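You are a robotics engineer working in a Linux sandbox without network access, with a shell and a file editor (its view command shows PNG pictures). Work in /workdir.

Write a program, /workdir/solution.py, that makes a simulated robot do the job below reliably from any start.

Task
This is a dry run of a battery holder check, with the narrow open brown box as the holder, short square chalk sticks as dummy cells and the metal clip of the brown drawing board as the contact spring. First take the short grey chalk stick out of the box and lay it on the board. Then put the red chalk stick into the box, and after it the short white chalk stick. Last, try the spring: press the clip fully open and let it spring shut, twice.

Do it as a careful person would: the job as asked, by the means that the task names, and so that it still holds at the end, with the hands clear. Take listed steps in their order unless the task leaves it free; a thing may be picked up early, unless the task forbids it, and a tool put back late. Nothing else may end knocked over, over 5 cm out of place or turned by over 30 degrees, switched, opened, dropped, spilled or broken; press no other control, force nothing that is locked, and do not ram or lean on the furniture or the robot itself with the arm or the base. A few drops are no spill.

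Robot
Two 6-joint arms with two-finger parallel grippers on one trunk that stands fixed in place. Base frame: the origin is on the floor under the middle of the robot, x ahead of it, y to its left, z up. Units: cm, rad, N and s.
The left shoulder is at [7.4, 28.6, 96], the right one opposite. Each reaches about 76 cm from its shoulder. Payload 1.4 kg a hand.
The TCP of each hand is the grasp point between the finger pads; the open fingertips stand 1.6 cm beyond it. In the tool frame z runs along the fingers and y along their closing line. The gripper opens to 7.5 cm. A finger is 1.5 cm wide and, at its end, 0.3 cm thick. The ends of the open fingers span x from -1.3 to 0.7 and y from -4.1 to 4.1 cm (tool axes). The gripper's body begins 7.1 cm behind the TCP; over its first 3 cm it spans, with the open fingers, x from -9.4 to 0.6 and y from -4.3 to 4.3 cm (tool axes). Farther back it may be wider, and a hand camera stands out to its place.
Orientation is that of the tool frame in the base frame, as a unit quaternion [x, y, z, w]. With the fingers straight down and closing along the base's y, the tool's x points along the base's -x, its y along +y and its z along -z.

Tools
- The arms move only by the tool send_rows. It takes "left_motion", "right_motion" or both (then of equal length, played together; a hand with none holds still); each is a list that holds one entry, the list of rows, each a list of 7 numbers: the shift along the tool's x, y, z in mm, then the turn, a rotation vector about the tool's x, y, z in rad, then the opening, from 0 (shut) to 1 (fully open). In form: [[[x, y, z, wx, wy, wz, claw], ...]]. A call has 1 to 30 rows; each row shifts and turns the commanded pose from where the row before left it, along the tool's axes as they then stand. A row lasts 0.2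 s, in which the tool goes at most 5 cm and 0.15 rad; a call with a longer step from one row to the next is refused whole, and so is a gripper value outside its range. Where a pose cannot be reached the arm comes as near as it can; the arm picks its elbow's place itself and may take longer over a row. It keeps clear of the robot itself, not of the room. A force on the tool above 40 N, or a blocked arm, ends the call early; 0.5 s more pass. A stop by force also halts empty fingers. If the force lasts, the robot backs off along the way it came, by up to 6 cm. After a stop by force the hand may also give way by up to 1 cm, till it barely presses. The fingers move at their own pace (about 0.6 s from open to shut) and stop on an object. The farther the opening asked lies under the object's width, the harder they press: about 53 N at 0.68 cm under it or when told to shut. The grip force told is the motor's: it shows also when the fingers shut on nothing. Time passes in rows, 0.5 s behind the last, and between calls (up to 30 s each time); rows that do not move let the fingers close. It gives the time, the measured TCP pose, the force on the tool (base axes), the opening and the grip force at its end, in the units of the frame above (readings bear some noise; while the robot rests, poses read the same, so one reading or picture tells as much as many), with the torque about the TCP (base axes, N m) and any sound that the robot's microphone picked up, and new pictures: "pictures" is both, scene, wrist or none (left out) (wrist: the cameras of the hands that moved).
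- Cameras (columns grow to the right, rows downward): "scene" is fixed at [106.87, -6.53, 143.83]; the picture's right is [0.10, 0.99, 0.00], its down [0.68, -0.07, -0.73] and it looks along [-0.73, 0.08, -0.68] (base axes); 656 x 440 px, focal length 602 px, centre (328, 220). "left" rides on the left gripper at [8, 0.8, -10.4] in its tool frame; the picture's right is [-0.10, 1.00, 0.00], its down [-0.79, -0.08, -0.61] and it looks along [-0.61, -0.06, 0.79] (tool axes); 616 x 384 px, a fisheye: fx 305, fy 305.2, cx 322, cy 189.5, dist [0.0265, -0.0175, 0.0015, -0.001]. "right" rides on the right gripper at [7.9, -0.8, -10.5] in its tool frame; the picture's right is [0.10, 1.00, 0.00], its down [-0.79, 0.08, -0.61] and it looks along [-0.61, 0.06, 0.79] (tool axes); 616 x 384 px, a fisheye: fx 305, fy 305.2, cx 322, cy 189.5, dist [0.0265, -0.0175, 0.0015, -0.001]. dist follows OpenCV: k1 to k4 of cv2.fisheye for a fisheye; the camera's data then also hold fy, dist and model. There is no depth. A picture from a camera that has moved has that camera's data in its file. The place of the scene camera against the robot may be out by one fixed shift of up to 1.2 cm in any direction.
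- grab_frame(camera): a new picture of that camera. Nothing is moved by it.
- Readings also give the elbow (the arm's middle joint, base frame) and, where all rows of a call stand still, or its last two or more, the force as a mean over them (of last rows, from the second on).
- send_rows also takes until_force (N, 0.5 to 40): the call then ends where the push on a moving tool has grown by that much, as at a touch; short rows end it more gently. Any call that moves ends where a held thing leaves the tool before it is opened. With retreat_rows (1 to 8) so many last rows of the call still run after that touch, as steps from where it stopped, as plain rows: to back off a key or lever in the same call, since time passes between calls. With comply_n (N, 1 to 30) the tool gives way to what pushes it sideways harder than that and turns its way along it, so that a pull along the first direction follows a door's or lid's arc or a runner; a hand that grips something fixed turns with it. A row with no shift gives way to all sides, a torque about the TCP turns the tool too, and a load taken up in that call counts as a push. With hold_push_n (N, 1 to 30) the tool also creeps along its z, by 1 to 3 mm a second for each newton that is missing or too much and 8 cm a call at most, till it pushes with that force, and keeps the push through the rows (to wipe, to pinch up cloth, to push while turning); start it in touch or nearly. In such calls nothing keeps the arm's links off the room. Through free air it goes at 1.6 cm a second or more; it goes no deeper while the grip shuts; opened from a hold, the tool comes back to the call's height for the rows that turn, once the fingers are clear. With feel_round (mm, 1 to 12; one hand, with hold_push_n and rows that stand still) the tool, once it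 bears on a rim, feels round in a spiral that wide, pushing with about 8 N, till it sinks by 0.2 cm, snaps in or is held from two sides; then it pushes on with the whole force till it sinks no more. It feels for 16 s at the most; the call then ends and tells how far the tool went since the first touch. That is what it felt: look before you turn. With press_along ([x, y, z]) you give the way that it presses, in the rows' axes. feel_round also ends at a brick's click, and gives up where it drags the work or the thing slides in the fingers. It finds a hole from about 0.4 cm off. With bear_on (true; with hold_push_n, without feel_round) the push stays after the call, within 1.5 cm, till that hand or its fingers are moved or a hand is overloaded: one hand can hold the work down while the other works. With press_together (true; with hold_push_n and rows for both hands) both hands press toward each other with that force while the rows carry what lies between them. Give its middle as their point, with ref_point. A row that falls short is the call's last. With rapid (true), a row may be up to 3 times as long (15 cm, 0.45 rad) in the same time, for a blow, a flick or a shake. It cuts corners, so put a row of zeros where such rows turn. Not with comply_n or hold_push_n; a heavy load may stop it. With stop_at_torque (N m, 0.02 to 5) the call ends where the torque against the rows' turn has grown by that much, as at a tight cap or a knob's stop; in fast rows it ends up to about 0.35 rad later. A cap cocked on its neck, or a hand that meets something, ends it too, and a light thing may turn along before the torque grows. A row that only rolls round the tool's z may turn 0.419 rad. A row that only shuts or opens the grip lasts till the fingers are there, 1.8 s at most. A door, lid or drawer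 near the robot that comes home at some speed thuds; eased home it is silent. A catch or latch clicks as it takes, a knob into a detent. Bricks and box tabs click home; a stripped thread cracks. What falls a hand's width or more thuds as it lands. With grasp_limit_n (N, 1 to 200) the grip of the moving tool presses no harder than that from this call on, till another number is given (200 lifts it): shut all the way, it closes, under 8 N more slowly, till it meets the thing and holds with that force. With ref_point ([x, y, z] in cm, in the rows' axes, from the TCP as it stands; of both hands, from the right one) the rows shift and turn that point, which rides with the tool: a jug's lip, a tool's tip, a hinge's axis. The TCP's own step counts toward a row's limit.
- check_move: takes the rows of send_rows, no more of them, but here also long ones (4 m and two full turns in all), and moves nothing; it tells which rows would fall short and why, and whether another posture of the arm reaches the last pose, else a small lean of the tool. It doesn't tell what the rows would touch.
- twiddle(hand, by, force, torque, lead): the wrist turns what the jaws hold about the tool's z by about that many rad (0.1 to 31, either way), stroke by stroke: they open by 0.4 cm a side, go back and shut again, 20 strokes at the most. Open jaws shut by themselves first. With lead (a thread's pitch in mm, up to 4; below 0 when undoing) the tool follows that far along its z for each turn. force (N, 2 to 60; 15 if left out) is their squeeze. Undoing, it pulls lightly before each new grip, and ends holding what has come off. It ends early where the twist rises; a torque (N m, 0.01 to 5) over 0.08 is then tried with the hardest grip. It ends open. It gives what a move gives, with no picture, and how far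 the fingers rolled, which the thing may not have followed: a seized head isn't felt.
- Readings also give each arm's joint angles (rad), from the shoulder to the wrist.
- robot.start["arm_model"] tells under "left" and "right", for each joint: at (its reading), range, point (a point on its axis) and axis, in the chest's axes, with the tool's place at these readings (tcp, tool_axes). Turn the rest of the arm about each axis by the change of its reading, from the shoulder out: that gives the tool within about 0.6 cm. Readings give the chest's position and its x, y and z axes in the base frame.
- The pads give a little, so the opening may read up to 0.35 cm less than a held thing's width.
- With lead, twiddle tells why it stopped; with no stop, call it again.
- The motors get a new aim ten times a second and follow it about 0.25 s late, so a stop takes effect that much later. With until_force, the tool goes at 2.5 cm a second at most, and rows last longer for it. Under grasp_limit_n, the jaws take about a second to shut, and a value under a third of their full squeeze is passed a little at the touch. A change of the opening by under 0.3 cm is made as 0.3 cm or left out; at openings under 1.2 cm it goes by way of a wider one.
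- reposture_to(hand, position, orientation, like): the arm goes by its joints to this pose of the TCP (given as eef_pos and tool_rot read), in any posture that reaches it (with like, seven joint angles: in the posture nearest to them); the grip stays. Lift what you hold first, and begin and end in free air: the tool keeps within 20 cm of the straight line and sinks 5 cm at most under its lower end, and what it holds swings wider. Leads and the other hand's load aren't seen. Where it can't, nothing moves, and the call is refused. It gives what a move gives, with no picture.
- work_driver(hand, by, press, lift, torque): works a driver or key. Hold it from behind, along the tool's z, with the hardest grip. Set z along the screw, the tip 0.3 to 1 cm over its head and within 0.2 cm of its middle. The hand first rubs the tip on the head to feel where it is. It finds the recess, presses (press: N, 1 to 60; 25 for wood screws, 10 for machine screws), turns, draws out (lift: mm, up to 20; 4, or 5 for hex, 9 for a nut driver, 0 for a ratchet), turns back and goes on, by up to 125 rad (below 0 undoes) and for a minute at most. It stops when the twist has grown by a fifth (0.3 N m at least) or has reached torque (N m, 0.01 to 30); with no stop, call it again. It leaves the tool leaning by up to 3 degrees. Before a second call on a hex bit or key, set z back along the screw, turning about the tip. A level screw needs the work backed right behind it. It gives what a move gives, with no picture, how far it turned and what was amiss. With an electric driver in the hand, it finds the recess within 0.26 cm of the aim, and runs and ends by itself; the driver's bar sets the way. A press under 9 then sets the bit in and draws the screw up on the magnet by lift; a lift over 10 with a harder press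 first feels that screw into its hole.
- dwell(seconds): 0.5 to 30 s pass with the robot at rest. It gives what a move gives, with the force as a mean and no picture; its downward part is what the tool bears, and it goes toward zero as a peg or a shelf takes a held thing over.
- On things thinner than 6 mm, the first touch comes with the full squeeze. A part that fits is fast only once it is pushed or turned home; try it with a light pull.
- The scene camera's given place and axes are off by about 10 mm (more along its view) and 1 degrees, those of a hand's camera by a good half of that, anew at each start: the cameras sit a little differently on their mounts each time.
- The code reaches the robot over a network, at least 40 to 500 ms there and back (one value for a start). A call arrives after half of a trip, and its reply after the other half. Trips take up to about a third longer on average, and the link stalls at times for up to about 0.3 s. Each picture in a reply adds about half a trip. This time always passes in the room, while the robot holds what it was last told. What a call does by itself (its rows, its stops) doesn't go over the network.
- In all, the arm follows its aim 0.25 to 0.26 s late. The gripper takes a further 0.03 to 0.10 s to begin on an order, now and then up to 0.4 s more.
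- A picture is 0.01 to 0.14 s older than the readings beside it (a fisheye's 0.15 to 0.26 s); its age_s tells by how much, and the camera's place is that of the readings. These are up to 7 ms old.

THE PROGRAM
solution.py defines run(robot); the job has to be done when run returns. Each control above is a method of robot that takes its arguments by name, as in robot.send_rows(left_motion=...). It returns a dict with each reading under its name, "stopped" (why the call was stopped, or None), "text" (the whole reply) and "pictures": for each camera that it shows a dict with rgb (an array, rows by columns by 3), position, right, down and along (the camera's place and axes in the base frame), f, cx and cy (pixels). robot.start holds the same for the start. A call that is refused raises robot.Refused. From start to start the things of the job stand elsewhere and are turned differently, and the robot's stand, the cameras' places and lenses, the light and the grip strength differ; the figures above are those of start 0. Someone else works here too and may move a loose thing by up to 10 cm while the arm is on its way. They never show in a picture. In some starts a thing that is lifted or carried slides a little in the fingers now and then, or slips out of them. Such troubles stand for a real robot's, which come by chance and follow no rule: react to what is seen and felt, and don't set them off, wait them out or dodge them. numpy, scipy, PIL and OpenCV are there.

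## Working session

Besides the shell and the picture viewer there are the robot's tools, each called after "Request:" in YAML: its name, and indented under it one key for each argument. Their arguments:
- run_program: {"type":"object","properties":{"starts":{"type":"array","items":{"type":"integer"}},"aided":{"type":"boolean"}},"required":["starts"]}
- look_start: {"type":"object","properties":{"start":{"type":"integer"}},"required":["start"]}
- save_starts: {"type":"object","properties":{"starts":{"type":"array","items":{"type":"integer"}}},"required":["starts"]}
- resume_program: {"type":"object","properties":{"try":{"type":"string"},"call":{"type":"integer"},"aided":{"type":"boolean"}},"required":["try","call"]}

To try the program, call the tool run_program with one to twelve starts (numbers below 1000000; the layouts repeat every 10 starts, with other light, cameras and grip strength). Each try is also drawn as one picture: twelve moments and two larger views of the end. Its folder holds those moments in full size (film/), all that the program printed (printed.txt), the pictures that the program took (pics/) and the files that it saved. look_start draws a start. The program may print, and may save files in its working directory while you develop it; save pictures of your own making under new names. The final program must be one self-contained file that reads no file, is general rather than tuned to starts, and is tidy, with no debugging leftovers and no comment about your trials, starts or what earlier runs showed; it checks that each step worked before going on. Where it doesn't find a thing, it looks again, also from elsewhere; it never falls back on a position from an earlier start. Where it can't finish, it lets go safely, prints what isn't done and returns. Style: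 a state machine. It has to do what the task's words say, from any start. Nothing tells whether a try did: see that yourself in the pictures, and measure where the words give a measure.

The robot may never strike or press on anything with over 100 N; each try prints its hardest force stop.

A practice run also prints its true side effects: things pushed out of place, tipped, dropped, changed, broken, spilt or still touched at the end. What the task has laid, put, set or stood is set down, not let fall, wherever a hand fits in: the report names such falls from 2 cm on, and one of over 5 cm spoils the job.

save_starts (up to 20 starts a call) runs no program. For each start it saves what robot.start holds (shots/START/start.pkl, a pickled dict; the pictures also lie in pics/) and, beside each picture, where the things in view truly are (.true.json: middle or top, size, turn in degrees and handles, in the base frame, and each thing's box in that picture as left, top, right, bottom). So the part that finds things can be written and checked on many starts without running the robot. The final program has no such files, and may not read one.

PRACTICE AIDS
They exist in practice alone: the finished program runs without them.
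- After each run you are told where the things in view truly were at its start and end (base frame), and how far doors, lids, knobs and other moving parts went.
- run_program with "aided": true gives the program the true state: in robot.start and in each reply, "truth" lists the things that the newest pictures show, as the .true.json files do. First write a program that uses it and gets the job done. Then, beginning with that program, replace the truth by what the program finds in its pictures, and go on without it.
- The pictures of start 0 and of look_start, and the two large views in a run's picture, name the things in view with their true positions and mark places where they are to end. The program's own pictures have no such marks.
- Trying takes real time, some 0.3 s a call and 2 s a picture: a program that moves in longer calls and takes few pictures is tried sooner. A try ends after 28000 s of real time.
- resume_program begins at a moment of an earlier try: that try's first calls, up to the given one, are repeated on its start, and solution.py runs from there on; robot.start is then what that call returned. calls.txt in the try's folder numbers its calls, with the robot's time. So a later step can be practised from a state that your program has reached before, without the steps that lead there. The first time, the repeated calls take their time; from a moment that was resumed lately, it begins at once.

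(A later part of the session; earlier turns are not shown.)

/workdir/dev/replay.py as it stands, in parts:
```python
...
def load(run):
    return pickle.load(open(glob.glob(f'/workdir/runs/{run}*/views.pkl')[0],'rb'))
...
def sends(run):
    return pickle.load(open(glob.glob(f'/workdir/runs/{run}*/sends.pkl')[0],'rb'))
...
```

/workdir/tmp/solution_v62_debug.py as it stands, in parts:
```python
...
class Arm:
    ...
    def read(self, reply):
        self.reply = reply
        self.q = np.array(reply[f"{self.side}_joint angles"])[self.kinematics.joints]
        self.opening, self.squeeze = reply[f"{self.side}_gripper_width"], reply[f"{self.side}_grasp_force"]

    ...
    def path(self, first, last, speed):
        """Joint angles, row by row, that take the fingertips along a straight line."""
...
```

```bash
cd /workdir && cat dev/final.sh dev/build.sh && wc -l src/*.py && cat src/f_job.py
```

```text
#!/bin/bash
cd /workdir; python - <<'PY'
import re
parts=[open(f'src/{n}.py').read().strip('\n') for n in ('a_geometry','b_views','c_things','d_arm','e_bench','f_job')]
s='\n\n\n'.join(parts)+'\n'
s=re.sub(r'(?m)^ *DEBUG\(.*\n','',s)
open('solution.py','w').write(s)
import ast; ast.parse(s)
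print(len(s.splitlines()),'lines; longest',max(map(len,s.splitlines())),'; DEBUG' ,s.count('DEBUG'))
PY
#!/bin/bash
cd /workdir; cat src/a_geometry.py <(echo; echo) src/b_views.py <(echo; echo) src/c_things.py src/d_arm.py "$@" > solution.py
  150 src/a_geometry.py
  329 src/b_views.py
  186 src/c_things.py
  244 src/d_arm.py
  236 src/e_bench.py
  359 src/f_job.py
 1504 total
# --------------------------------------------------------------------------------------- job

REVIEW = "look over the sticks"
PRESS = "press the clip fully open and let it spring shut"
FINISH = "take the hands clear"


class Job:
    """The state machine: each state is a method that returns the next one, or None at the end."""

    SETBACKS = 24

    def __init__(self, robot):
        self.robot = robot
        kinematics = {side: Kinematics(robot.start, side) for side in ("left", "right")}
        self.survey = Survey(kinematics)
        self.arms = {side: Arm(robot, side, self.survey) for side in kinematics}
        self.bench = Bench(self.survey)
        self.arm = self.arms["right"]
        self.agenda = [GREY, RED, WHITE, REVIEW, PRESS, PRESS, REVIEW, FINISH]
        self.kind = self.grip = self.target = None
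        self.setbacks = 0

    def run(self):
        state = self.begin
        while state:
            try:
                state = state()
            except (Setback, self.robot.Refused) as reason:
                print(f"Setback in {state.__name__}: {reason}")
                self.setbacks += 1
                state = self.recover if self.setbacks <= self.SETBACKS else self.give_up

    # States of the job as a whole.

    def begin(self):
        for arm in self.arms.values():
            arm.park()
        self.survey.begin(View(self.robot.grab_frame(camera="scene")["pictures"]["scene"]))
        for kind in (BOARD, BOX):
            self.bench.discover(self.survey.scene, kind, WORK_MIDDLE, WORK_HALF_SIZE)
        box = self.bench.things.get(BOX)
        self.calibrate(box.foot + [-8, -5, 0] if box else WORK_MIDDLE + [0, -18, 0])
        for kind in (BOARD, BOX, RED, WHITE):
            self.bench.things.pop(kind, None)
            for view in self.survey.views:
                if self.bench.discover(view, kind, WORK_MIDDLE, WORK_HALF_SIZE):
                    break
        return self.choose_step

    def choose_step(self):
        step = self.agenda[0]
        if step in STICKS:
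            self.kind = step
            return self.find_stick
        return {REVIEW: self.review, PRESS: self.find_clip, FINISH: self.finish}[step]

    def tick_off(self):
        del self.agenda[0]
        return self.choose_step

    def review(self):
        """Puts every stick that the scene camera does not plainly show in its place back on the agenda."""
        scene = self.overview()
        for kind in STICKS:
            near = self.bench.things.get(kind, self.bench.things.get(HOMES[kind]))
            if near:
                self.bench.discover(scene, kind, near.foot, 5)
        self.agenda[1:1] = [kind for kind in STICKS if not (kind in self.bench.confirmed and self.bench.in_place(kind))]
        DEBUG("review", *self.bench.things.values(), len(self.agenda))
        return self.tick_off

    def recover(self):
        """Takes the job up again where it stands: with the stick if it is still held, else with a free hand."""
        if self.bench.held:
            self.lift_clear()
            with suppress(Setback):
                self.look_at_hold()
                if HOMES[self.kind] in self.bench.things and not self.strays() and self.setbacks % 3:
                    return self.carry
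        self.let_go()
        self.agenda[:0] = self.strays()
        return self.choose_step if self.survey.knows("right") else self.begin

    def finish(self):
        for arm in self.arms.values():
            arm.park()
        print("The job is done.")

    def give_up(self):
        with suppress(Setback, self.robot.Refused):
            self.let_go()
            self.arm.park()
        for step in self.agenda:
            print("Not done:", f"take the {step.name} to the {HOMES[step].name}" if step in STICKS else step)

    # States that move a stick.

    def find_stick(self):
        self.take_arm(self.arms["right"])
        for kind in (BOARD, BOX):
            if kind not in self.bench.things:
                self.inspect(kind)
        return self.tick_off if self.lies_in_place() else self.align_with_stick

    def align_with_stick(self):
        self.known(HOMES[self.kind])
        self.grip = plan_grip(self.arm, self.bench, self.known(self.kind))
        for _ in range(4):
            hover = self.grip.stance.moved(LOW_HOVER * UP)
            hover = hover.at_height(max(hover.tip[2], self.level_over(hover.tip, hover.tip)))
            self.arm.travel(hover, self.survey.table_z + HIGH_HOVER, speed=8.0, opening=self.grip.opening)
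            self.look()
            self.grip = plan_grip(self.arm, self.bench, self.seen(self.kind))
            if self.grip.room < 0 and self.bench.beside_box(self.kind):
                return self.make_room
            if self.arm.is_over(self.grip.stance):
                return self.grasp
        raise Setback(f"the hand does not come to rest over the {self.kind.name}")

    def make_room(self):
        """Moves the box a little away from a stick that lies too close to its wall for a finger."""
        start, end = plan_push(self.arm, self.known(BOX), self.known(self.kind))
        level = self.survey.table_z + LOW_HOVER
        self.arm.travel(start.at_height(level), level, speed=8.0, opening=0.0)
        self.arm.go(start, end, start.moved((end.tip - start.tip) / 2), speed=3.0)
        self.arm.rise(level, speed=4.0)
        self.inspect(BOX)
        if self.bench.beside_box(self.kind):
            raise Setback(f"the box still stands against the {self.kind.name}")
        return self.find_stick

    def grasp(self):
        self.arm.claw = self.grip.opening
        if self.arm.touch_down(self.grip.stance) > 0.9:
            raise Setback(f"the fingers do not get down beside the {self.kind.name}")
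        self.arm.let_up()
        self.arm.pinch()
        if self.arm.squeeze < HOLD_FORCE:
            raise Setback(f"the fingers do not take hold of the {self.kind.name}")
        if self.arm.opening > WIDEST_HOLD:
            raise Setback(f"the fingers hold more than the {self.kind.name}")
        self.bench.held = self.kind
        return self.lift

    def lift(self):
        self.lift_clear()
        self.look_at_hold()
        return self.carry

    def carry(self):
        home, view = HOMES[self.kind], None
        plan = plan_onto_board if home is BOARD else plan_into_box
        for _ in range(5):
            self.known(home)
            for kind in self.strays():
                raise Setback(f"the {kind.name} is no longer seen in the {home.name}")
            self.target = plan(self.arm, self.bench, self.grip)
            if view and self.arm.is_over(self.target) and self.bench.shows_home(view, self.kind, self.target.tip):
                return self.set_down
            self.carry_over(self.target)
            view = self.look_at_hold()
        self.bench.things.pop(home, None)
        raise Setback(f"the {home.name} is not seen under the hand")

    def set_down(self):
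        if self.arm.touch_down(self.target) > 1.0:
            raise Setback(f"the {self.kind.name} does not get down to the {HOMES[self.kind].name}")
        self.release()
        return self.check_laid

    def check_laid(self):
        if not self.lies_in_place():
            raise Setback(f"the {self.kind.name} does not lie where it should")
        return self.tick_off

    # States that try the clip.

    def find_clip(self):
        self.take_arm(self.arms["left"])
        if BOARD not in self.bench.things:
            self.inspect(BOARD)
        self.calibrate(self.known(BOARD).world([BOARD.length / 2, 0, 0]))
        for attempt in range(5):
            self.target = plan_press(self.arm, self.seen(BOARD) if attempt else self.known(BOARD))
            if attempt and self.arm.is_over(self.target):
                return self.press_clip
            self.arm.travel(self.target.moved(2.5 * UP), self.survey.table_z + HIGH_HOVER, speed=8.0, opening=0.0)
            self.look()
        raise Setback("the hand does not come to rest over the clip")

    def press_clip(self):
        """Presses ever harder till the jaw has risen and rises no more. A press cut short counts if it was full."""
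        board = self.known(BOARD)
        self.arm.touch_down(self.target)
        top, shut, rises = self.target.at_height(self.arm.tip[2]), jaw_height(self.arm.picture(), board), [0.0, 0.0]
        with suppress(Setback):
            for force in PRESS_FORCES:
                sunk = top.tip[2] - self.arm.tip[2]
                if sunk > CLIP_STROKE[1] + 0.9:
                    break
                outward = CLIP_STROKE[0] * ramp(sunk, -0.3, CLIP_STROKE[1])
                self.arm.bear(top.moved(outward * unit(board.yaw) - sunk * UP), force)
                rises.append(max(rises[-1], jaw_height(self.arm.picture(), board) - shut))
                DEBUG("press", force, board.local(self.arm.tip), rises[-1], self.arm.reply["left_force"])
                if rises[-1] > 0.7 * JAW_RISE and rises[-1] - rises[-3] < 0.1:
                    return self.release_clip
        if rises[-1] < 0.87 * JAW_RISE:
            raise Setback("the clip does not open fully")
        return self.release_clip

    def release_clip(self):
        self.arm.go(self.target.moved(2.5 * UP), speed=20.0)
        height = jaw_height(self.look(), self.known(BOARD))
        DEBUG("released", height)
        if not abs(height - JAW_SHUT) < 0.6:
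            raise Setback("the clip is not seen shut")
        return self.tick_off

    # Looking.

    def look(self):
        view = self.arm.surveyed_picture()
        self.bench.update(view)
        DEBUG("look", view, self)
        return view

    def known(self, kind):
        if kind not in self.bench.things:
            raise Setback(f"the {kind.name} is not where it was")
        return self.bench.things[kind]

    def strays(self):
        """The sticks that were laid where the next one is to go, but whose place there is no longer known."""
        home = HOMES.get(self.agenda[0])
        return [kind for kind in STICKS if HOMES[kind] is home and kind not in self.agenda
                and not self.bench.in_place(kind)]

    def seen(self, kind):
        if kind not in self.bench.confirmed:
            self.bench.things.pop(kind, None)
        return self.known(kind)

    def overview(self):
        """A scene picture with the arms out of the way, in which the board and the box are found anew."""
        self.arm.park()
        scene = self.survey.scene_view(self.robot.grab_frame(camera="scene")["pictures"]["scene"])
        self.bench.confirmed.clear()
        for kind in (BOARD, BOX):
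            self.bench.discover(scene, kind, WORK_MIDDLE, WORK_HALF_SIZE)
        return scene

    def look_down_on(self, point, height, turned=0.0):
        kinematics = self.arm.kinematics
        heading = kinematics.bearing(point) + turned
        tip = np.r_[point[:2], self.survey.table_z + height] - 0.4 * height * unit(heading)
        radius = kinematics.radius(tip)
        tip += (np.clip(radius, *LOOKING_RADII) - radius) * unit(kinematics.bearing(tip))
        self.arm.travel(Stance(tip, heading), self.survey.table_z + HIGH_HOVER, opening=FULL_OPENING)
        return self.look()

    def calibrate(self, point):
        """Takes pictures around a point till the arm and its camera are well known."""
        for shift, height, turned in CALIBRATION_VIEWS:
            if self.survey.knows(self.arm.side):
                return
            self.look_down_on(point + np.multiply(shift, [1, self.arm.outside, 1]), height, turned * self.arm.outside)
        if not self.survey.knows(self.arm.side):
            raise Setback(f"the {self.arm.side} hand's pictures do not match the scene")

    def inspect(self, kind):
        """Sees a thing from close by, searching the table for it if it is not where it was."""
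        for point, turned in self.places_to_look(kind):
            view = self.look_down_on(point, max(HIGH_HOVER, kind.length / 2), turned)
            if self.bench.discover(view, kind, point, 14):
                return
            self.bench.things.pop(kind, None)
        raise Setback(f"the {kind.name} is not to be seen")

    def places_to_look(self, kind):
        """Its last place, the box, what the scene camera suggests, then all these and the table from the sides."""
        likely = (kind, BOX) if kind in STICKS else (kind,)
        places = [self.bench.things[other].foot for other in likely if other in self.bench.things]
        yield from ((place, 0.0) for place in places)
        hints = [thing.foot for thing in self.bench.sightings(self.overview(), kind, WORK_MIDDLE, WORK_HALF_SIZE)]
        yield from ((place, 0.0) for place in hints)
        yield from itertools.product(places + hints[:1], (1.0, -1.0))
        yield from itertools.product([WORK_MIDDLE + [0, y, 0] for y in (-28, -14, 0, 14)], (0.7, -0.7))

    def lies_in_place(self):
        """Looks at the stick: at an end wall from two sides, since one that leans on the wall seems to turn."""
        self.inspect(self.kind)
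        if not self.bench.in_place(self.kind) or not self.bench.at_end_wall(self.kind):
            return self.bench.in_place(self.kind)
        stick, yaws = self.bench.things[self.kind], []
        for turned in (0.0, 1.0):
            if self.bench.discover(self.look_down_on(stick.foot, HIGH_HOVER, turned), self.kind, stick.foot, 3):
                yaws.append(self.bench.things[self.kind].yaw)
        return len(yaws) == 2 and abs(wrap(yaws[1] - yaws[0], np.pi)) < 0.12

    def look_at_hold(self):
        """Checks by feel or by sight that the stick is still held, and sees how far it has slid along the fingers."""
        view, as_taken = self.arm.surveyed_picture(), Stance(np.zeros(3), 0.0, self.grip.stance.pitch)
        from_hand, expected = view.with_hand_at(as_taken.tool), self.grip.stick_at(as_taken)
        stick = fit(from_hand, expected, 1.2)
        visible = stick.score > SURE and stick.seen > 0.15
        DEBUG("hold", stick, expected.local(stick.foot), self.grip.ahead, self.arm.squeeze)
        self.bench.things[self.kind] = self.grip.stick_at(self.arm.here)
        if self.arm.squeeze < HOLD_FORCE and not (visible and flat_distance(stick.foot, expected.foot) < 0.7):
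            self.bench.held = None
            raise Setback(f"the {self.kind.name} has slipped out of the fingers")
        if visible:
            self.grip = replace(self.grip, ahead=stick.foot[0])
        from_hand.mask(replace(stick if visible else expected, scale=1.3).corners())
        self.bench.update(view)
        DEBUG("look", view, self)
        return view

    # Handling.

    def take_arm(self, arm):
        if arm is not self.arm:
            self.arm.park()
            self.arm = arm

    def level_over(self, start, end):
        """The lowest height at which a held stick clears the box and the clip between two points."""
        way = np.linspace(start, end, 40)
        near_clip = any(part.inset(way).max() > -3.5 for part in self.bench.clip_parts()[1:])
        return self.survey.table_z + (OVER_CLIP if near_clip else LOW_HOVER)

    def lift_clear(self):
        self.arm.rise(self.level_over(self.arm.tip, self.arm.tip), speed=4.0)

    def carry_over(self, stance):
        hover = stance.at_height(self.level_over(stance.tip, stance.tip))
        self.arm.travel(hover, self.level_over(self.arm.tip, stance.tip), speed=8.0)

    def release(self):
        self.bench.things[self.kind], self.bench.held = self.grip.stick_at(self.arm.here), None
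        self.arm.let_up()
        self.arm.set_opening(LOOSE_OPENING)
        self.arm.rise(self.survey.table_z + LOW_HOVER, speed=4.0)

    def let_go(self):
        """Sets down what the hand holds, and lifts the hand into free air."""
        if self.bench.held:
            stance = plan_put_down(self.arm, self.bench, self.grip)
            self.lift_clear()
            self.carry_over(stance)
            self.arm.touch_down(stance)
            self.release()
        elif self.arm.opening > 0.1:
            self.arm.set_opening(max(self.arm.opening, LOOSE_OPENING))
        self.arm.rise(self.survey.table_z + HIGH_HOVER, speed=6.0)


def run(robot):
    Job(robot).run()
```

```bash
cd /workdir && cat src/d_arm.py
```

```text
# -------------------------------------------------------------------------------------- arms

class Setback(Exception):
    """A step did not work and has to be tried again."""


@dataclass(frozen=True, eq=False)
class Stance:
    """Where the point between the fingertips is to be, and how the hand is to stand there."""

    tip: np.ndarray
    heading: float
    pitch: float = 0.0
    roll: float = 0.0

    @property
    def tool(self):
        return attitude(self.heading, self.pitch, self.roll)

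    def moved(self, shift):
        return replace(self, tip=self.tip + shift)

    def at_height(self, z):
        return self.moved((z - self.tip[2]) * UP)

    def fingers(self, opening):
        """Points all over the fingers' lower ends."""
        sections = finger_sections(opening)[:, :4]
        rings = np.concatenate(np.linspace(sections[:, :-1], sections[:, 1:], 6), axis=1)
        points = np.linspace(rings[:, :, :2], rings[:, :, 2:], 6).reshape(-1, 3)
        return self.tip + (points - TIP) @ self.tool.T

    def resting_on(self, z, opening):
        return self.moved((z - self.fingers(opening)[:, 2].min()) * UP)


class Arm:
    """One arm, steered by the true pose of its fingertips, with its joints' friction made up for."""

    FRICTION = np.radians([0.17, 0.8, 0.4, 0.25, 0.2, 0.3])  # how far each joint trails its aim
    STIFFNESS = np.array([8000, 8000, 8000, 1000, 1000, 1000])  # N cm for each rad
    MAX_SWING, MAX_PITCH = 1.8, 0.8
    LEANS = list(itertools.product(np.arange(0, 0.75, 0.06), np.arange(0, 0.55, 0.06)))  # pitch, roll

    def __init__(self, robot, side, survey):
        self.robot, self.side, self.survey = robot, side, survey
        self.kinematics = survey.kinematics[side]
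        self.outside = 1 if side == "left" else -1
        self.read(robot.start)
        self.aim, self.aim_known, self.claw = self.q, False, FULL_OPENING
        self.own_shift = np.zeros(3)  # what the last picture added to the arm's model
        self.stance = Stance(self.tip, 0.0)

    def read(self, reply):
        self.reply = reply
        self.q = np.array(reply[f"{self.side}_joint angles"])[self.kinematics.joints]
        self.opening, self.squeeze = reply[f"{self.side}_gripper_width"], reply[f"{self.side}_grasp_force"]

    @property
    def offsets(self):
        return self.survey.arm(self.side)[0]

    @property
    def shift(self):
        return self.survey.arm(self.side)[3] + self.own_shift

    @property
    def tip(self):
        return self.pose(self.q)[0]

    @property
    def here(self):
        return replace(self.stance, tip=self.tip)

    def pose(self, q):
        tcp, tool = self.kinematics.forward(q + self.offsets)
        return tcp + tool @ TIP + self.shift, tool

    def solve(self, stance):
        seed, bearing = self.q.copy(), self.kinematics.bearing(stance.tip)
        seed[[0, 5]] = self.kinematics.axes[0, 2] * np.array([bearing, wrap(bearing - stance.heading)])
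        return self.kinematics.inverse(stance.tip - self.shift - stance.tool @ TIP, stance.tool, seed, self.offsets)

    def swing(self, stance):
        """How far the hand is turned against the arm."""
        return wrap(self.kinematics.bearing(stance.tip) - stance.heading)

    def leanings(self, stance):
        """The stance with ever more lean away from the shoulder."""
        leans = np.add(self.LEANS, (stance.pitch, abs(stance.roll)))
        for pitch, roll in sorted(leans, key=lambda lean: np.hypot(*lean) + 0.6 * lean[1]):
            if pitch < self.MAX_PITCH:
                yield replace(stance, pitch=pitch, roll=np.copysign(roll, stance.roll or self.swing(stance)))

    def reaching(self, stance):
        """The stance with the least lean that brings it, and the way up from it, well into reach; or None."""
        if abs(self.swing(stance)) > self.MAX_SWING:
            return None
        return next((leaned for leaned in self.leanings(stance)
                     if all(self.solve(leaned.moved(rise * UP)) is not None for rise in (LOW_HOVER, 0.0))), None)

    def joints_for(self, stance):
        for q in map(self.solve, self.leanings(stance)):
            if q is not None:
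                return q
        raise Setback(f"a pose is out of the {self.side} arm's reach")

    def is_over(self, stance):
        return flat_distance(stance.tip, self.tip) < 0.8 and abs(stance.heading - self.stance.heading) < 0.15

    def path(self, first, last, speed):
        """Joint angles, row by row, that take the fingertips along a straight line."""
        (start, start_tool), (end, end_tool) = self.pose(first), self.pose(last)
        angle = max(np.linalg.norm(turn_vector(end_tool @ start_tool.T)), np.abs(last - first).max() / 1.2)
        count = int(np.ceil(max(np.linalg.norm(end - start) / (speed * ROW_TIME), angle / 0.11, 1)))
        for share in np.arange(1, count + 1) / count:
            q = first + share * (last - first)
            for _ in range(4):
                tcp, tool, axes, points = self.kinematics.chain(q + self.offsets)
                tip = tcp + tool @ TIP
                error = start + share * (end - start) - tip - self.shift
                q = q + np.linalg.pinv(np.cross(axes, tip - points).T) @ error
                q = np.clip(q, self.kinematics.low, self.kinematics.high)
            yield q

    def eased(self, aims):
        """The aims, with more put between those that lie too far apart for one row."""
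        for first, last in zip([self.aim] + aims, aims):
            (start, start_tool), (end, end_tool) = self.kinematics.forward(first), self.kinematics.forward(last)
            size = max(np.linalg.norm(end - start) / 4.0, np.linalg.norm(turn_vector(end_tool @ start_tool.T)) / 0.135)
            yield from np.linspace(first, last, int(size) + 2)[1:]

    def send(self, aims, **options):
        """Plays joint aims as rows. Raises Setback if the arm is stopped."""
        aims = list(self.eased(aims))
        while aims:
            rows, poses = [], [self.kinematics.forward(aim) for aim in [self.aim] + aims[:30]]
            for (start, start_tool), (end, end_tool) in zip(poses, poses[1:]):
                step = np.r_[10 * (end - start) @ start_tool, turn_vector(start_tool.T @ end_tool)]
                rows.append([*step.tolist(), self.claw / FULL_OPENING])
            self.read(self.robot.send_rows(**{f"{self.side}_motion": [rows]}, **options))
            self.aim, aims = aims[:30][-1], aims[30:]
            if self.reply["stopped"] or "out of reach" in self.reply["text"]:
                self.aim_known = False
            if self.reply["stopped"]:
                self.aim, self.stance = self.q, self.here
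                raise Setback(self.reply["stopped"])

    def go(self, *stances, speed=12.0, opening=None):
        """Moves through the stances on straight lines and comes to rest."""
        self.claw = self.claw if opening is None else opening
        q, lead, aims = self.q, np.clip(self.aim - self.q, -self.FRICTION, self.FRICTION), []
        for goal in [self.joints_for(stance) for stance in stances]:
            for step in self.path(q, goal, speed):
                lead = np.clip(lead + 5 * (step - q), -self.FRICTION, self.FRICTION)
                q = step
                aims.append(q + lead)
        self.stance = stances[-1]
        self.send(aims + aims[-1:])

    def travel(self, stance, level, **options):
        """Goes from free air to a stance, crossing no lower than the given height."""
        if not self.aim_known:
            self.settle_aim()
        way = []
        if flat_distance(stance.tip, self.tip) > 2 or abs(stance.heading - self.stance.heading) > 0.3:
            way = [end.at_height(level) for end in (self.here, stance) if end.tip[2] < level - 0.3]
        self.go(*way, stance, **options)

    def bear(self, stance, force):
        """Aims at a stance, and beyond it by as much as makes the fingertips push straight down with the force."""
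        q = self.joints_for(stance)
        tcp, tool, axes, points = self.kinematics.chain(q + self.offsets)
        torques = np.cross(axes, tcp + tool @ TIP - points) @ (-force * UP)
        self.send(list(np.linspace(self.aim, q + torques / self.STIFFNESS, 4)[1:]))

    def touch_down(self, stance):
        """Lowers the fingertips till they bear lightly on what is under them. Returns how far above the stance."""
        self.go(stance.moved(0.8 * UP), stance.moved(-0.2 * UP), speed=4.0)
        for _ in range(3):
            z = min(self.tip[2], stance.tip[2])
            self.bear(stance.at_height(z), TOUCH_FORCE)
            if self.tip[2] > z - 0.45:
                break
        return self.tip[2] - stance.tip[2]

    def let_up(self):
        self.send([self.q])

    def set_opening(self, opening):
        self.claw = min(opening, FULL_OPENING)
        self.send([self.aim])

    def pinch(self):
        """Closes a little farther each time till the fingers bear lightly: the gripper's full force breaks chalk.

        The gripper moves by whole millimetres, which count double when it is nearly shut. It squeezes fully if it
        meets a thing well above the opening asked, so the opening asked is a little over where it will land.
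        """
        narrowest = STICK_SIDE + 0.13
        for attempt in range(PINCH_TRIES):
            self.set_opening(LOOSE_OPENING + 0.1 * (attempt % 3))
            least = max(narrowest, STICK_SIDE + 0.01) - 0.1
            self.set_opening(least + (2 * self.opening - least) % 0.2 + 0.055)
            narrowest = min(narrowest, self.opening)
            if self.squeeze > PINCH_FORCE - 0.03 * attempt or self.opening < STICK_SIDE - 0.03:
                return

    def rise(self, z, **options):
        """Goes straight up to a height, and makes up for it if the arm hangs short of it."""
        self.go(self.here.at_height(max(z, self.tip[2])), **options)
        if self.tip[2] < z - 0.4:
            self.send([self.aim + self.joints_for(self.stance) - self.q] * 2)

    def settle_aim(self):
        """Makes the commanded pose known again by an absolute move to where the hand is."""
        tcp, tool = self.kinematics.forward(self.q)
        self.aim, like = self.q, np.zeros(7)
        like[self.kinematics.joints] = self.q
        self.read(self.robot.reposture_to(hand=self.side, position=tcp.tolist(), like=like.tolist(),
                                          orientation=Rotation.from_matrix(tool).as_quat().tolist()))
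        self.aim_known = True

    def park(self):
        rest = Stance(self.kinematics.points[0] + [19, 10 * self.outside, 5], 0.0)
        if np.linalg.norm(self.tip - rest.tip) > 3:
            self.travel(rest, self.survey.table_z + 10, speed=15.0, opening=FULL_OPENING)

    def picture(self):
        """A picture from the resting hand, placed by the arm's model."""
        self.send([self.aim], pictures="wrist")
        view = View(self.reply["pictures"][self.side], self.side, self.q, self.opening)
        self.survey.pose(view)
        view.mask_hand()
        return view

    def surveyed_picture(self):
        """A picture whose place is refined by the table's grain, and the hand's with it."""
        view = self.picture()
        self.survey.add(view)
        self.own_shift = self.own_shift + view.tcp + view.tool @ TIP - self.tip
        return view
```

```bash
cd /workdir && cat dev/steps.py; python dev/steps.py 066_start456 100 120; ls runs/066_start456; cat dev/d1.py
```

```text
exec(open('/workdir/dev/replay.py').read())
# steps.py RUN t0 t1 [name]
for s in sends(sys.argv[1]):
    if float(sys.argv[2])<=s['t']<=float(sys.argv[3]):
        tr=[(t['name'][:4],t.get('centre'),t.get('yaw'),t.get('tilt')) for t in s['truth'] if 'centre' in t and any(t['name'].startswith(n) for n in sys.argv[4:])]
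        print(s['state'][:6],round(s['t']),s['tip'],s['w'],s['sq'],'dq',np.degrees(s['aim']-s['q']).round(1),s['stopped'] or '',*tr)
carry 100 [ 52.87 -16.78   4.03] 0.64 3.5 dq [-0.1  1.5 -1.7  0.9 -0.  -0.4] 
carry 101 [ 52.87 -16.78   4.03] 0.64 3.1 dq [-0.1  1.5 -1.7  0.9 -0.  -0.4] 
set_do 105 [ 52.74 -16.7    0.38] 0.64 3.6 dq [0. 0. 0. 0. 0. 0.] stopped in row 8 (right hand): the force on the tool passed its limit at 40 N (the readings are from after the stop); the commanded pose is now the measured one
recove 106 [ 52.74 -16.7    4.01] 0.64 3.1 dq [ 0.  -0.8 -0.5  0.3  0.1  0.4] 
recove 107 [ 52.7  -16.71   3.92] 0.64 3.4 dq [ 0.  -0.9 -0.5  0.3  0.1  0.3] 
carry 110 [ 52.74 -16.67   4.04] 0.64 3.0 dq [-0.1  0.1 -0.3  0.2  0.1  0.2] 
carry 111 [ 52.74 -16.67   4.04] 0.64 3.0 dq [-0.1  0.1 -0.3  0.2  0.1  0.2] 
set_do 114 [ 52.68 -16.84   0.2 ] 0.64 3.6 dq [-0.1  1.1  0.4 -0.8  0.2 -0.3] 
set_do 116 [ 52.62 -16.7    0.14] 0.64 3.2 dq [-0.   1.6  0.5 -0.5 -0.9 -0.1] 
set_do 116 [ 52.7  -16.62   0.29] 0.64 3.6 dq [-0.1  0.1  0.1  0.  -0.2 -0.1] 
set_do 118 [ 52.69 -16.77   0.25] 1.23 0.1 dq [ 0.   0.1  0.   0.  -0.3  0. ] 
set_do 119 [ 52.52 -16.8    3.8 ] 1.23 0.1 dq [-0.2 -1.  -0.5  0.2 -0.2 -0.4] 
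calls.txt
film
film.png
out.txt
pics
printed.txt
sends.pkl
solution.py
views.pkl
exec(open('/workdir/dev/replay.py').read())
import os,sys
for run in sorted(sum([glob.glob(f'runs/{p}*') for p in sys.argv[1:]],[])):
    if not os.path.exists(run+'/sends.pkl'): continue
    S=pickle.load(open(run+'/sends.pkl','rb')); out=[]; prev=None
    for st in ('grasp','set_down'):
        g=[]; 
        for i,s in enumerate(S):
            if s.get('state')==st and S[i-1].get('state')!=st: g.append('%.2f/%.2f'%(s['tip'][2],S[i+1]['tip'][2]))
        out.append(st+' '+' '.join(g))
    print(run[5:],' | '.join(out))
```

```bash
cd /workdir && cat dev/replay.py; cat dev/debug.py; grep -n -B12 -A14 "passed its limit" runs/066_start456/out.txt | cut -c1-220 | head -60; sed -n 1,5p runs/066_start456/calls.txt; grep -n -B3 -A3 -i "stopped" runs/066_start456/calls.txt | cut -c1-260
```

```text
import pickle,sys,glob,numpy as np,cv2
src=''.join(open(f'/workdir/src/{n}.py').read()+'\n\n' for n in ('a_geometry','b_views','c_things','d_arm','e_bench'))
exec(src)
DEBUG=lambda *a:None
np.set_printoptions(precision=2,suppress=True,linewidth=220)
KINDS={k.name:k for k in (GREY,RED,WHITE,BOX,BOARD)}
def show(t): return '%s %.2f %.2f y%.0f s%.2f v%.2f'%(t.kind.name[:4],t.foot[0],t.foot[1],np.degrees(t.yaw),t.score,t.seen)
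class FS:
    pass
START=pickle.load(open('/workdir/shots/0/start.pkl','rb'))
KIN={s:Kinematics(START,s) for s in ('left','right')}
def load(run):
    return pickle.load(open(glob.glob(f'/workdir/runs/{run}*/views.pkl')[0],'rb'))
def mk(d):
    v=View(d['pic'],d['side'],d['q'],d['opening']); v.place,v.axes,v.tcp,v.tool=d['place'],d['axes'],d['tcp'],d['tool']; v.mask_hand()
    S=FS(); S.table_z=d['table_z']; S.kinematics=KIN
    b=Bench(S); b.things={KINDS[n]:Thing(KINDS[n],f,y,s) for n,(f,y,s) in d['things'].items()}
    return v,b
def sends(run):
    return pickle.load(open(glob.glob(f'/workdir/runs/{run}*/sends.pkl')[0],'rb'))
import json
from PIL import Image
NM={'willow charcoal box':BOX,'grey pastel stick':GREY,'sanguine pastel stick':RED,'white pastel stick':WHITE}
def scene_pic(run,i=1):
    f=sorted(glob.glob(f'/workdir/runs/{run}*/pics/*_scene.png'))[i]; d=json.load(open(f[:-3]+'json')); d['rgb']=np.array(Image.open(f).convert('RGB'))
    if 'f' not in d: print(d.keys())
    return d


# ---- development only
import pickle, time
np.set_printoptions(precision=2,suppress=True,linewidth=220)
OUT=open('out.txt','w'); VIEWS=[]
NAMES={'willow charcoal box':BOX,'grey pastel stick':GREY,'sanguine pastel stick':RED,'white pastel stick':WHITE,'drawing board':BOARD}
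def say(*a): print(*a,file=OUT,flush=True)
def show(t): return '%s %.1f %.1f y%.0f s%.2f v%.2f'%(t.kind.name[:4],t.foot[0],t.foot[1],np.degrees(t.yaw),t.score,t.seen)
def DEBUG(tag,*a):
    if tag=='look':
        view,job=a; S=job.survey
        say('  look#%d t%.0f'%(len(VIEWS),job.arm.reply['time_s']),job.arm.tip-[0,0,S.table_z],'err',job.arm.tip-job.arm.stance.tip,'m',[len(m[2]) for k,m in S.matches.items() if k[0] is view],'tz %.2f'%S.table_z,'|',' | '.join(show(t) for t in job.bench.things.values()))
        tr=[t for t in job.arm.reply.get('truth',[]) if t['name'] in NAMES and 'centre' in t]
        if tr: say('      true:',' | '.join('%s %s y%s t%s'%(t['name'][:4],t['centre'],t['yaw'],t.get('tilt')) for t in tr))
        VIEWS.append(dict(pic=job.arm.reply['pictures'][view.side],side=view.side,q=view.q,opening=view.opening,place=view.place,axes=view.axes,tcp=view.tcp,tool=view.tool,table_z=S.table_z,things={t.kind.name:(t.foot,t.yaw,t.score) for t in job.bench.things.values()},truth=tr,held=job.bench.held and job.bench.held.name))
    else: say('  ',tag,*[show(x) if isinstance(x,Thing) else np.round(x,2) for x in a])
STATE=['']
def _wrap(name):
    f=getattr(Job,name)
    def g(self):
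        STATE[0]=name; a=self.arm; say(name,self.kind and self.kind.name,'t%.0f'%a.reply['time_s'],'tip',a.tip-[0,0,self.survey.table_z],'w',a.opening,a.squeeze,'hpr',np.degrees([a.stance.heading,a.stance.pitch,a.stance.roll]),'F',a.reply[a.side+'_force'])
        try: return f(self)
        except Exception as e: say('  !!',repr(e)); raise
    g.__name__=name; setattr(Job,name,g)
for _n in "begin choose_step recover finish give_up find_stick align_with_stick make_room grasp lift carry set_down check_laid review find_clip press_clip release_clip".split(): _wrap(_n)
SENDS=[]
_send=Arm.send
def send(self,aims,**o):
    try: _send(self,aims,**o)
    finally:
        r=self.reply; SENDS.append(dict(side=self.side,t=r['time_s'],aim=self.aim,q=self.q,F=r[self.side+'_force'],M=r[self.side+'_wrist_torque'],w=self.opening,sq=self.squeeze,tip=self.tip-[0,0,self.survey.table_z],off=self.offsets.copy(),stopped=r['stopped'],text=r['text'],state=STATE[0],truth=[t for t in r.get('truth',[]) if 'clip' in t['name'] or t['name'] in NAMES]))
Arm.send=send
_run=run
def run(robot):
    try: _run(robot)
    finally: pickle.dump(VIEWS,open('views.pkl','wb')); pickle.dump(SENDS,open('sends.pkl','wb'))
21-find_stick red stick t58 tip [36.7  11.06  7.24] w 7.48 0.0 hpr [53.06  0.    0.  ] F [-5.0, -7.1, -1.5]
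22-  look#8 t63 [ 30.57 -17.22   7.02] err [0.25 0.35 0.03] m [129, 111, 80] tz 75.89 | boar 38.4 20.0 y94 s1.00 v0.59 | box 52.7 -13.6 y90 s1.00 v0.91 | red  33.1 -16.1 y52 s0.99 v1.00 | whit 44.1 -14.8 y96 s1.00 v0.93 
23-align_with_stick red stick t63 tip [ 30.57 -17.22   7.02] w 7.48 0.0 hpr [27.01  0.    0.  ] F [3.4, 1.6, -0.1]
24-  look#9 t67 [ 32.98 -16.41   3.73] err [-0.11 -0.27 -0.26] m [67, 42, 54] tz 75.90 | boar 38.4 20.0 y94 s1.00 v0.59 | box 53.0 -13.5 y92 s0.95 v0.51 | red  33.1 -16.1 y53 s0.96 v1.00 | whit 44.1 -14.8 y95 s1.00 v0.68
25-grasp red stick t67 tip [ 32.98 -16.41   3.73] w 2.84 0.0 hpr [52.32  0.   -0.  ] F [0.6, -0.7, 1.0]
26-lift red stick t93 tip [ 33.05 -16.27   0.2 ] w 0.64 2.5 hpr [52.56  0.   -0.  ] F [1.4, 0.5, 0.1]
27-   hold red  -0.0 0.0 y1 s1.00 v0.37 [-0.04  0.01  0.  ] 0.0 3.6
28-  look#10 t96 [ 33.11 -16.17   3.97] err [ 0.05  0.1  -0.02] m [70, 49, 63] tz 75.91 | boar 38.4 20.0 y94 s1.00 v0.59 | box 53.0 -13.5 y91 s0.96 v0.59 | red  33.1 -16.2 y53 s0.00 v0.00 | whit 44.1 -14.8 y95 s0.99 v1.0
29-carry red stick t96 tip [ 33.11 -16.17   3.97] w 0.64 3.6 hpr [52.56  0.   -0.  ] F [-0.7, -0.6, -2.8]
30-   hold red  -0.0 -0.0 y-0 s1.00 v0.35 [ 0.04 -0.04  0.  ] -0.04 3.1
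31-  look#11 t101 [ 52.87 -16.63   4.16] err [-0.17  0.05  0.15] m [92, 70, 23] tz 75.91 | boar 38.4 20.0 y94 s1.00 v0.59 | box 52.7 -13.5 y90 s0.98 v0.43 | red  52.9 -16.7 y91 s0.00 v0.00 | whit 44.0 -14.7 y94 s0.97 v1.
32-set_down red stick t101 tip [ 52.87 -16.63   4.16] w 0.64 3.1 hpr [90.5  0.  -0. ] F [-7.2, -2.7, 0.1]
33:  !! Setback('stopped in row 8 (right hand): the force on the tool passed its limit at 40 N (the readings are from after the stop); the commanded pose is now the measured one')
34-recover red stick t105 tip [ 52.74 -16.7    0.38] w 0.64 3.6 hpr [89.92  0.   -0.  ] F [0.6, 0.5, 0.7]
35-   hold red  -0.0 -0.0 y-0 s1.00 v0.36 [-0.01 -0.04  0.  ] -0.01 3.4
36-  look#12 t107 [ 52.7  -16.79   3.82] err [-0.04 -0.09 -0.17] m [89, 68, 23] tz 75.92 | boar 38.4 20.0 y94 s1.00 v0.59 | box 52.8 -13.5 y90 s1.00 v0.37 | red  52.7 -16.8 y90 s0.00 v0.00 | whit 44.0 -14.7 y94 s0.93 v1.
37-carry red stick t107 tip [ 52.7  -16.79   3.82] w 0.64 3.4 hpr [89.92  0.   -0.  ] F [1.8, 1.0, -1.6]
38-   hold red  -0.1 -0.0 y-1 s1.00 v0.37 [-0.05 -0.03  0.  ] -0.02 3.0
39-  look#13 t111 [ 52.77 -16.7    4.09] err [0.   0.07 0.11] m [89, 69, 23] tz 75.93 | boar 38.4 20.0 y94 s1.00 v0.59 | box 52.8 -13.5 y90 s1.00 v0.37 | red  52.8 -16.7 y90 s0.00 v0.00 | whit 44.0 -14.7 y95 s0.92 v1.00 
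40-set_down red stick t111 tip [ 52.77 -16.7    4.09] w 0.64 3.0 hpr [89.95  0.   -0.  ] F [0.7, 0.4, 1.0]
41-check_laid red stick t119 tip [ 52.52 -16.8    3.8 ] w 1.23 0.1 hpr [90.02  0.   -0.  ] F [0.4, -0.1, -1.8]
42-  look#14 t124 [ 49.89 -17.4    6.7 ] err [-0.04  0.14 -0.3 ] m [96, 121, 58] tz 75.93 | boar 38.4 20.0 y94 s1.00 v0.59 | box 52.7 -13.6 y89 s0.95 v0.77 | red  52.8 -16.9 y90 s0.98 v1.00 | whit 44.2 -14.7 y95 s1.00 v1
43-choose_step red stick t124 tip [ 49.89 -17.4    6.7 ] w 7.5 0.1 hpr [15.8  0.   0. ] F [2.3, 0.8, 0.9]
44-find_stick white stick t124 tip [ 49.89 -17.4    6.7 ] w 7.5 0.1 hpr [15.8  0.   0. ] F [2.3, 0.8, 0.9]
45-  look#15 t127 [ 41.82 -16.08   7.16] err [ 0.2  -0.3   0.16] m [131, 66, 68] tz 75.93 | boar 38.4 20.0 y94 s1.00 v0.59 | box 52.8 -13.7 y91 s1.00 v0.72 | red  52.9 -16.9 y91 s0.95 v0.64 | whit 44.3 -14.7 y96 s0.81 v1
46-align_with_stick white stick t127 tip [ 41.82 -16.08   7.16] w 7.5 0.0 hpr [21.72  0.    0.  ] F [4.7, 1.1, 0.1]
47-  look#16 t133 [ 44.27 -14.75   3.8 ] err [-0.07 -0.02 -0.19] m [51, 8] tz 75.95 | boar 38.4 20.0 y94 s1.00 v0.59 | box 52.7 -13.5 y90 s1.00 v0.81 | red  52.8 -16.8 y89 s0.98 v1.00 | whit 44.2 -14.7 y96 s1.00 v1.00 | 
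1 0.8 s reposture_to
2 3.4 s send_rows
3 4.1 s reposture_to
4 5.5 s send_rows
5 5.6 s grab_frame
```

```bash
cd /workdir && python dev/d1.py 061 066; grep -l "passed its limit" runs/*/out.txt
```

```text
061_start300 grasp 0.51/0.49 0.14/0.04 0.09/0.09 | set_down 0.87/0.76 0.41/0.31 0.44/0.39
061_start301 grasp 0.35/0.33 0.13/0.13 0.05/0.10 | set_down 0.72/0.71 0.24/0.18 0.50/0.39
061_start302 grasp 0.53/0.44 0.22/0.20 0.08/0.03 | set_down 1.12/1.11 0.68/0.48 0.36/0.25
061_start303 grasp 0.75/0.63 0.20/0.17 0.09/0.05 | set_down 0.88/0.80 0.56/0.45 0.81/0.47
061_start304 grasp 0.43/0.41 0.04/0.06 0.01/0.00 | set_down 1.17/1.14 0.14/0.14 0.20/0.12
061_start305 grasp 0.51/0.51 0.26/0.21 0.07/0.07 | set_down 0.87/0.78 0.51/0.40 0.46/0.40
061_start306 grasp 0.43/0.30 0.10/0.09 0.09/0.10 | set_down 0.78/0.65 0.25/0.22 0.21/0.13
061_start307 grasp 0.43/0.35 0.05/0.07 0.18/0.15 | set_down 0.87/0.80 0.21/0.14 0.60/0.44
061_start308 grasp 0.51/0.41 0.15/0.10 0.12/0.09 | set_down 1.17/0.99 0.47/0.38 0.52/0.54
061_start309 grasp 0.36/0.33 0.15/0.14 0.17/0.17 0.08/0.07 | set_down 0.70/0.70 0.35/0.26 0.38/0.28
066_start408 grasp 0.61/0.52 0.06/-0.03 0.07/0.02 | set_down 1.16/1.08 0.33/0.30 0.54/0.42
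066_start415 grasp 0.55/0.55 0.22/0.21 0.15/0.14 | set_down 0.96/0.86 0.29/0.25 0.50/0.44
066_start424 grasp 0.45/0.44 0.15/0.18 0.09/0.08 | set_down 0.82/0.85 0.22/0.19 0.29/0.28
066_start425 grasp 0.60/0.61 0.20/0.23 0.23/0.21 | set_down 1.09/0.88 0.41/0.43 0.60/0.35
066_start428 grasp 0.47/0.44 -0.05/-0.04 0.08/0.04 | set_down 0.98/0.92 0.44/0.30 0.65/0.40
066_start430 grasp 0.63/0.48 0.04/0.03 0.08/0.08 | set_down 0.96/0.85 0.34/0.28 0.31/0.31
066_start431 grasp 0.45/0.44 0.16/0.16 0.17/0.10 | set_down 0.85/0.82 0.27/0.35 0.49/0.42
066_start436 grasp 0.38/0.45 0.17/0.19 0.12/0.11 | set_down 0.78/0.74 0.30/0.25 0.33/0.24
066_start455 grasp 0.56/0.47 0.16/0.13 0.05/-0.01 | set_down 1.00/0.93 0.29/0.20 0.35/0.18
066_start456 grasp 0.49/0.46 0.12/0.14 0.07/0.03 | set_down 0.78/0.75 0.38/4.01 0.20/0.14 0.22/0.16
066_start458 grasp 0.65/0.58 0.09/0.00 0.12/0.10 | set_down 1.27/1.14 0.42/0.42 0.78/0.47
066_start472 grasp 0.49/0.46 0.18/0.14 0.15/0.05 | set_down 1.19/1.13 0.29/0.24 0.32/0.28
runs/066_start456/out.txt
```

```bash
cd /workdir && cat > dev/d5.py <<'E'
exec(open('/workdir/dev/replay.py').read())
import os,sys
for run in sorted(sum([glob.glob(f'runs/{p}*') for p in sys.argv[1:]],[])):
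    if not os.path.exists(run+'/sends.pkl'): continue
    S=pickle.load(open(run+'/sends.pkl','rb')); out=[]
    for st in ('grasp','set_down'):
        g=[]
        for i,s in enumerate(S):
            if s.get('state')==st and S[i-1].get('state')!=st: g.append('%4.1f/%4.1f'%(np.linalg.norm(s['F']),np.linalg.norm(S[i+1]['F'])))
        out.append(st+' '+' '.join(g))
    print(run[5:],' | '.join(out))
E
python dev/d5.py 061 066
python - <<'E'
exec(open('/workdir/dev/replay.py').read())
for s in sends('066_start456'):
    if 96<s['t']<118: print(round(s['t'],1),s['state'],s['tip'],s['F'],s['M'],np.degrees(s['q']).round(1),np.degrees(s['aim']-s['q']).round(1)); 
    if s['stopped']: print(s['text'])
E
```

```text
061_start300 grasp  4.2/ 4.7  4.5/ 6.7  4.1/ 8.0 | set_down  3.6/12.6  3.1/ 9.4  7.5/ 8.0
061_start301 grasp  3.5/ 4.5  4.2/ 4.4  3.4/ 4.6 | set_down  3.6/ 5.0  3.0/ 9.9  2.9/13.5
061_start302 grasp  3.2/ 9.8  4.4/ 4.6  6.4/ 6.4 | set_down  9.4/14.8  4.2/ 9.3 11.9/11.3
061_start303 grasp  2.5/10.6  6.9/12.5  4.0/ 9.0 | set_down  3.5/ 9.1  3.9/ 4.4  4.3/ 4.0
061_start304 grasp  4.4/ 5.8  5.4/ 6.0  4.5/ 5.2 | set_down  5.9/ 7.1  2.6/ 4.6  3.1/ 6.1
061_start305 grasp  7.9/10.4  3.3/ 6.0  3.5/ 4.9 | set_down  4.0/ 8.6  2.2/ 5.6  2.5/ 2.9
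061_start306 grasp  4.4/ 6.3  6.5/ 5.2  5.2/ 4.8 | set_down  4.1/14.1  3.7/ 4.5  5.7/12.4
061_start307 grasp  6.9/ 5.5  3.9/ 5.9  5.0/ 6.6 | set_down  2.7/ 6.1  3.6/ 4.7  3.8/ 5.0
061_start308 grasp  2.7/ 3.8  3.7/ 5.1  4.2/ 5.2 | set_down  3.4/ 8.4  2.9/ 5.4  2.6/10.0
061_start309 grasp  5.7/ 5.3  5.9/ 5.0  4.0/ 5.4  4.2/ 5.0 | set_down  4.6/11.0  2.9/10.8  4.4/ 7.2
066_start408 grasp  5.6/ 7.0  4.0/ 5.5  6.5/ 5.4 | set_down  5.4/ 7.5  8.4/ 4.0  3.5/ 7.2
066_start415 grasp  2.2/ 4.7  5.6/ 6.3  4.3/ 6.1 | set_down  7.6/ 6.7  7.2/ 7.5  2.7/ 4.5
066_start424 grasp  3.5/ 5.8  5.8/ 3.9  5.2/ 4.0 | set_down  4.3/11.0  3.9/ 8.5  4.2/ 5.7
066_start425 grasp  3.5/ 8.2  3.6/ 9.0  4.8/ 6.2 | set_down  4.5/10.7  4.2/ 7.0  2.9/ 9.7
066_start428 grasp  2.8/ 4.4  4.2/ 4.5  4.9/ 5.4 | set_down  3.0/ 4.8  7.4/ 7.5  5.1/ 7.1
066_start430 grasp  5.1/ 9.5  4.6/ 4.9  5.4/ 5.1 | set_down  3.1/11.8  7.3/11.4  3.7/ 4.7
066_start431 grasp  3.0/ 4.6  3.9/ 5.0  3.3/ 9.6 | set_down  5.2/ 5.7  3.0/ 8.6  4.0/ 7.4
066_start436 grasp  3.9/ 4.5  5.6/ 5.7  4.2/ 5.0 | set_down  4.8/ 7.2  7.4/ 7.9  8.1/ 6.3
066_start455 grasp  2.7/12.6  7.1/10.7  3.6/ 6.3 | set_down  7.5/ 7.8  4.8/ 7.7  3.3/ 7.4
066_start456 grasp  5.0/ 7.3  4.8/ 6.5  6.7/ 5.6 | set_down  8.3/ 6.9  1.0/ 5.1  4.0/ 6.0  7.9/13.4
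066_start458 grasp  3.4/11.5  6.1/ 6.8  4.7/ 4.7 | set_down  3.8/ 6.9  2.7/ 9.3  4.0/ 3.5
066_start472 grasp  7.4/ 4.5 12.9/11.8  7.9/ 6.8 | set_down  5.1/ 7.9  7.6/ 5.5  2.3/ 3.9
100.4 carry [ 52.87 -16.78   4.03] [-9.1, -2.0, -0.3] [0.0, -0.08, -0.05] [ 20.8  58.3  54.7  64.8  90.6 -69. ] [-0.1  1.5 -1.7  0.9 -0.  -0.4]
101.1 carry [ 52.87 -16.78   4.03] [-7.2, -2.7, 0.1] [-0.03, -0.02, -0.01] [ 20.8  58.3  54.7  64.8  90.6 -69. ] [-0.1  1.5 -1.7  0.9 -0.  -0.4]
104.6 set_down [ 52.74 -16.7    0.38] [0.6, 0.5, 0.7] [-0.03, 0.0, 0.02] [ 20.8  60.7  59.   58.2  90.7 -68.6] [0. 0. 0. 0. 0. 0.]
time_s: 104.6
left_eef_pos: [25.02, 40.0, 98.46]
left_tool_rot: [-0.001, 1.0, 0.002, 0.002]
left_force: [-0.2, -0.4, 0.6]
left_wrist_torque: [-0.04, -0.02, 0.01]
left_gripper_width: 7.5
left_grasp_force: 0.1
left_joint angles: [-0.403, -0.072, 0.0, 1.874, 1.333, 1.573, -0.401]
left_elbow: [6.1, 29.99, 122.29]
right_eef_pos: [52.9, -16.79, 77.96]
right_tool_rot: [-0.703, 0.711, -0.013, 0.014]
right_force: [0.6, 0.5, 0.7]
right_wrist_torque: [-0.03, 0.0, 0.02]
right_gripper_width: 0.64
right_grasp_force: 3.6
right_joint angles: [0.363, 1.059, 0.0, 1.03, 1.016, 1.583, -1.197]
right_elbow: [29.4, -21.1, 108.9]
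right joints allow a turn about the tool's z of: [3.316, -0.698]
chest position: [-0.0, 0.03, 96.0]
chest axes: [[1.0, 0.0, 0.0], [0.0, 1.0, 0.0], [0.0, 0.0, 1.0]]
stops so far: 1, the hardest at 40 N
stopped in row 8 (right hand): the force on the tool passed its limit at 40 N (the readings are from after the stop); the commanded pose is now the measured one
106.4 recover [ 52.74 -16.7    4.01] [4.6, 1.2, -1.9] [0.01, 0.03, 0.03] [ 20.8  58.1  55.5  64.3  90.7 -68.6] [ 0.  -0.8 -0.5  0.3  0.1  0.4]
107.1 recover [ 52.7  -16.71   3.92] [1.8, 1.0, -1.6] [0.04, -0.03, 0.04] [ 20.8  58.2  55.5  64.3  90.7 -68.5] [ 0.  -0.9 -0.5  0.3  0.1  0.3]
110.3 carry [ 52.74 -16.67   4.04] [1.0, 0.4, -0.1] [-0.04, 0.02, 0.04] [ 20.9  58.2  55.   64.7  90.7 -68.3] [-0.1  0.1 -0.3  0.2  0.1  0.2]
111.0 carry [ 52.74 -16.67   4.04] [0.7, 0.4, 1.0] [-0.02, 0.0, -0.03] [ 20.9  58.2  55.   64.7  90.7 -68.3] [-0.1  0.1 -0.3  0.2  0.1  0.2]
114.5 set_down [ 52.68 -16.84   0.2 ] [-2.5, -0.4, 3.1] [0.03, 0.03, -0.02] [ 20.8  60.9  58.9  58.3  90.7 -68.3] [-0.1  1.1  0.4 -0.8  0.2 -0.3]
115.6 set_down [ 52.62 -16.7    0.14] [-4.0, -1.3, 4.3] [0.03, 0.03, -0.04] [ 20.9  60.9  59.   58.2  90.5 -68.3] [-0.   1.6  0.5 -0.5 -0.9 -0.1]
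116.4 set_down [ 52.7  -16.62   0.29] [6.4, 2.9, 1.3] [-0.01, 0.0, 0.03] [ 21.   60.8  58.9  58.2  90.7 -68.2] [-0.1  0.1  0.1  0.  -0.2 -0.1]
117.6 set_down [ 52.69 -16.77   0.25] [-1.4, -1.2, -0.6] [0.01, -0.03, -0.01] [ 20.9  60.8  59.   58.2  90.8 -68.3] [ 0.   0.1  0.   0.  -0.3  0. ]
```

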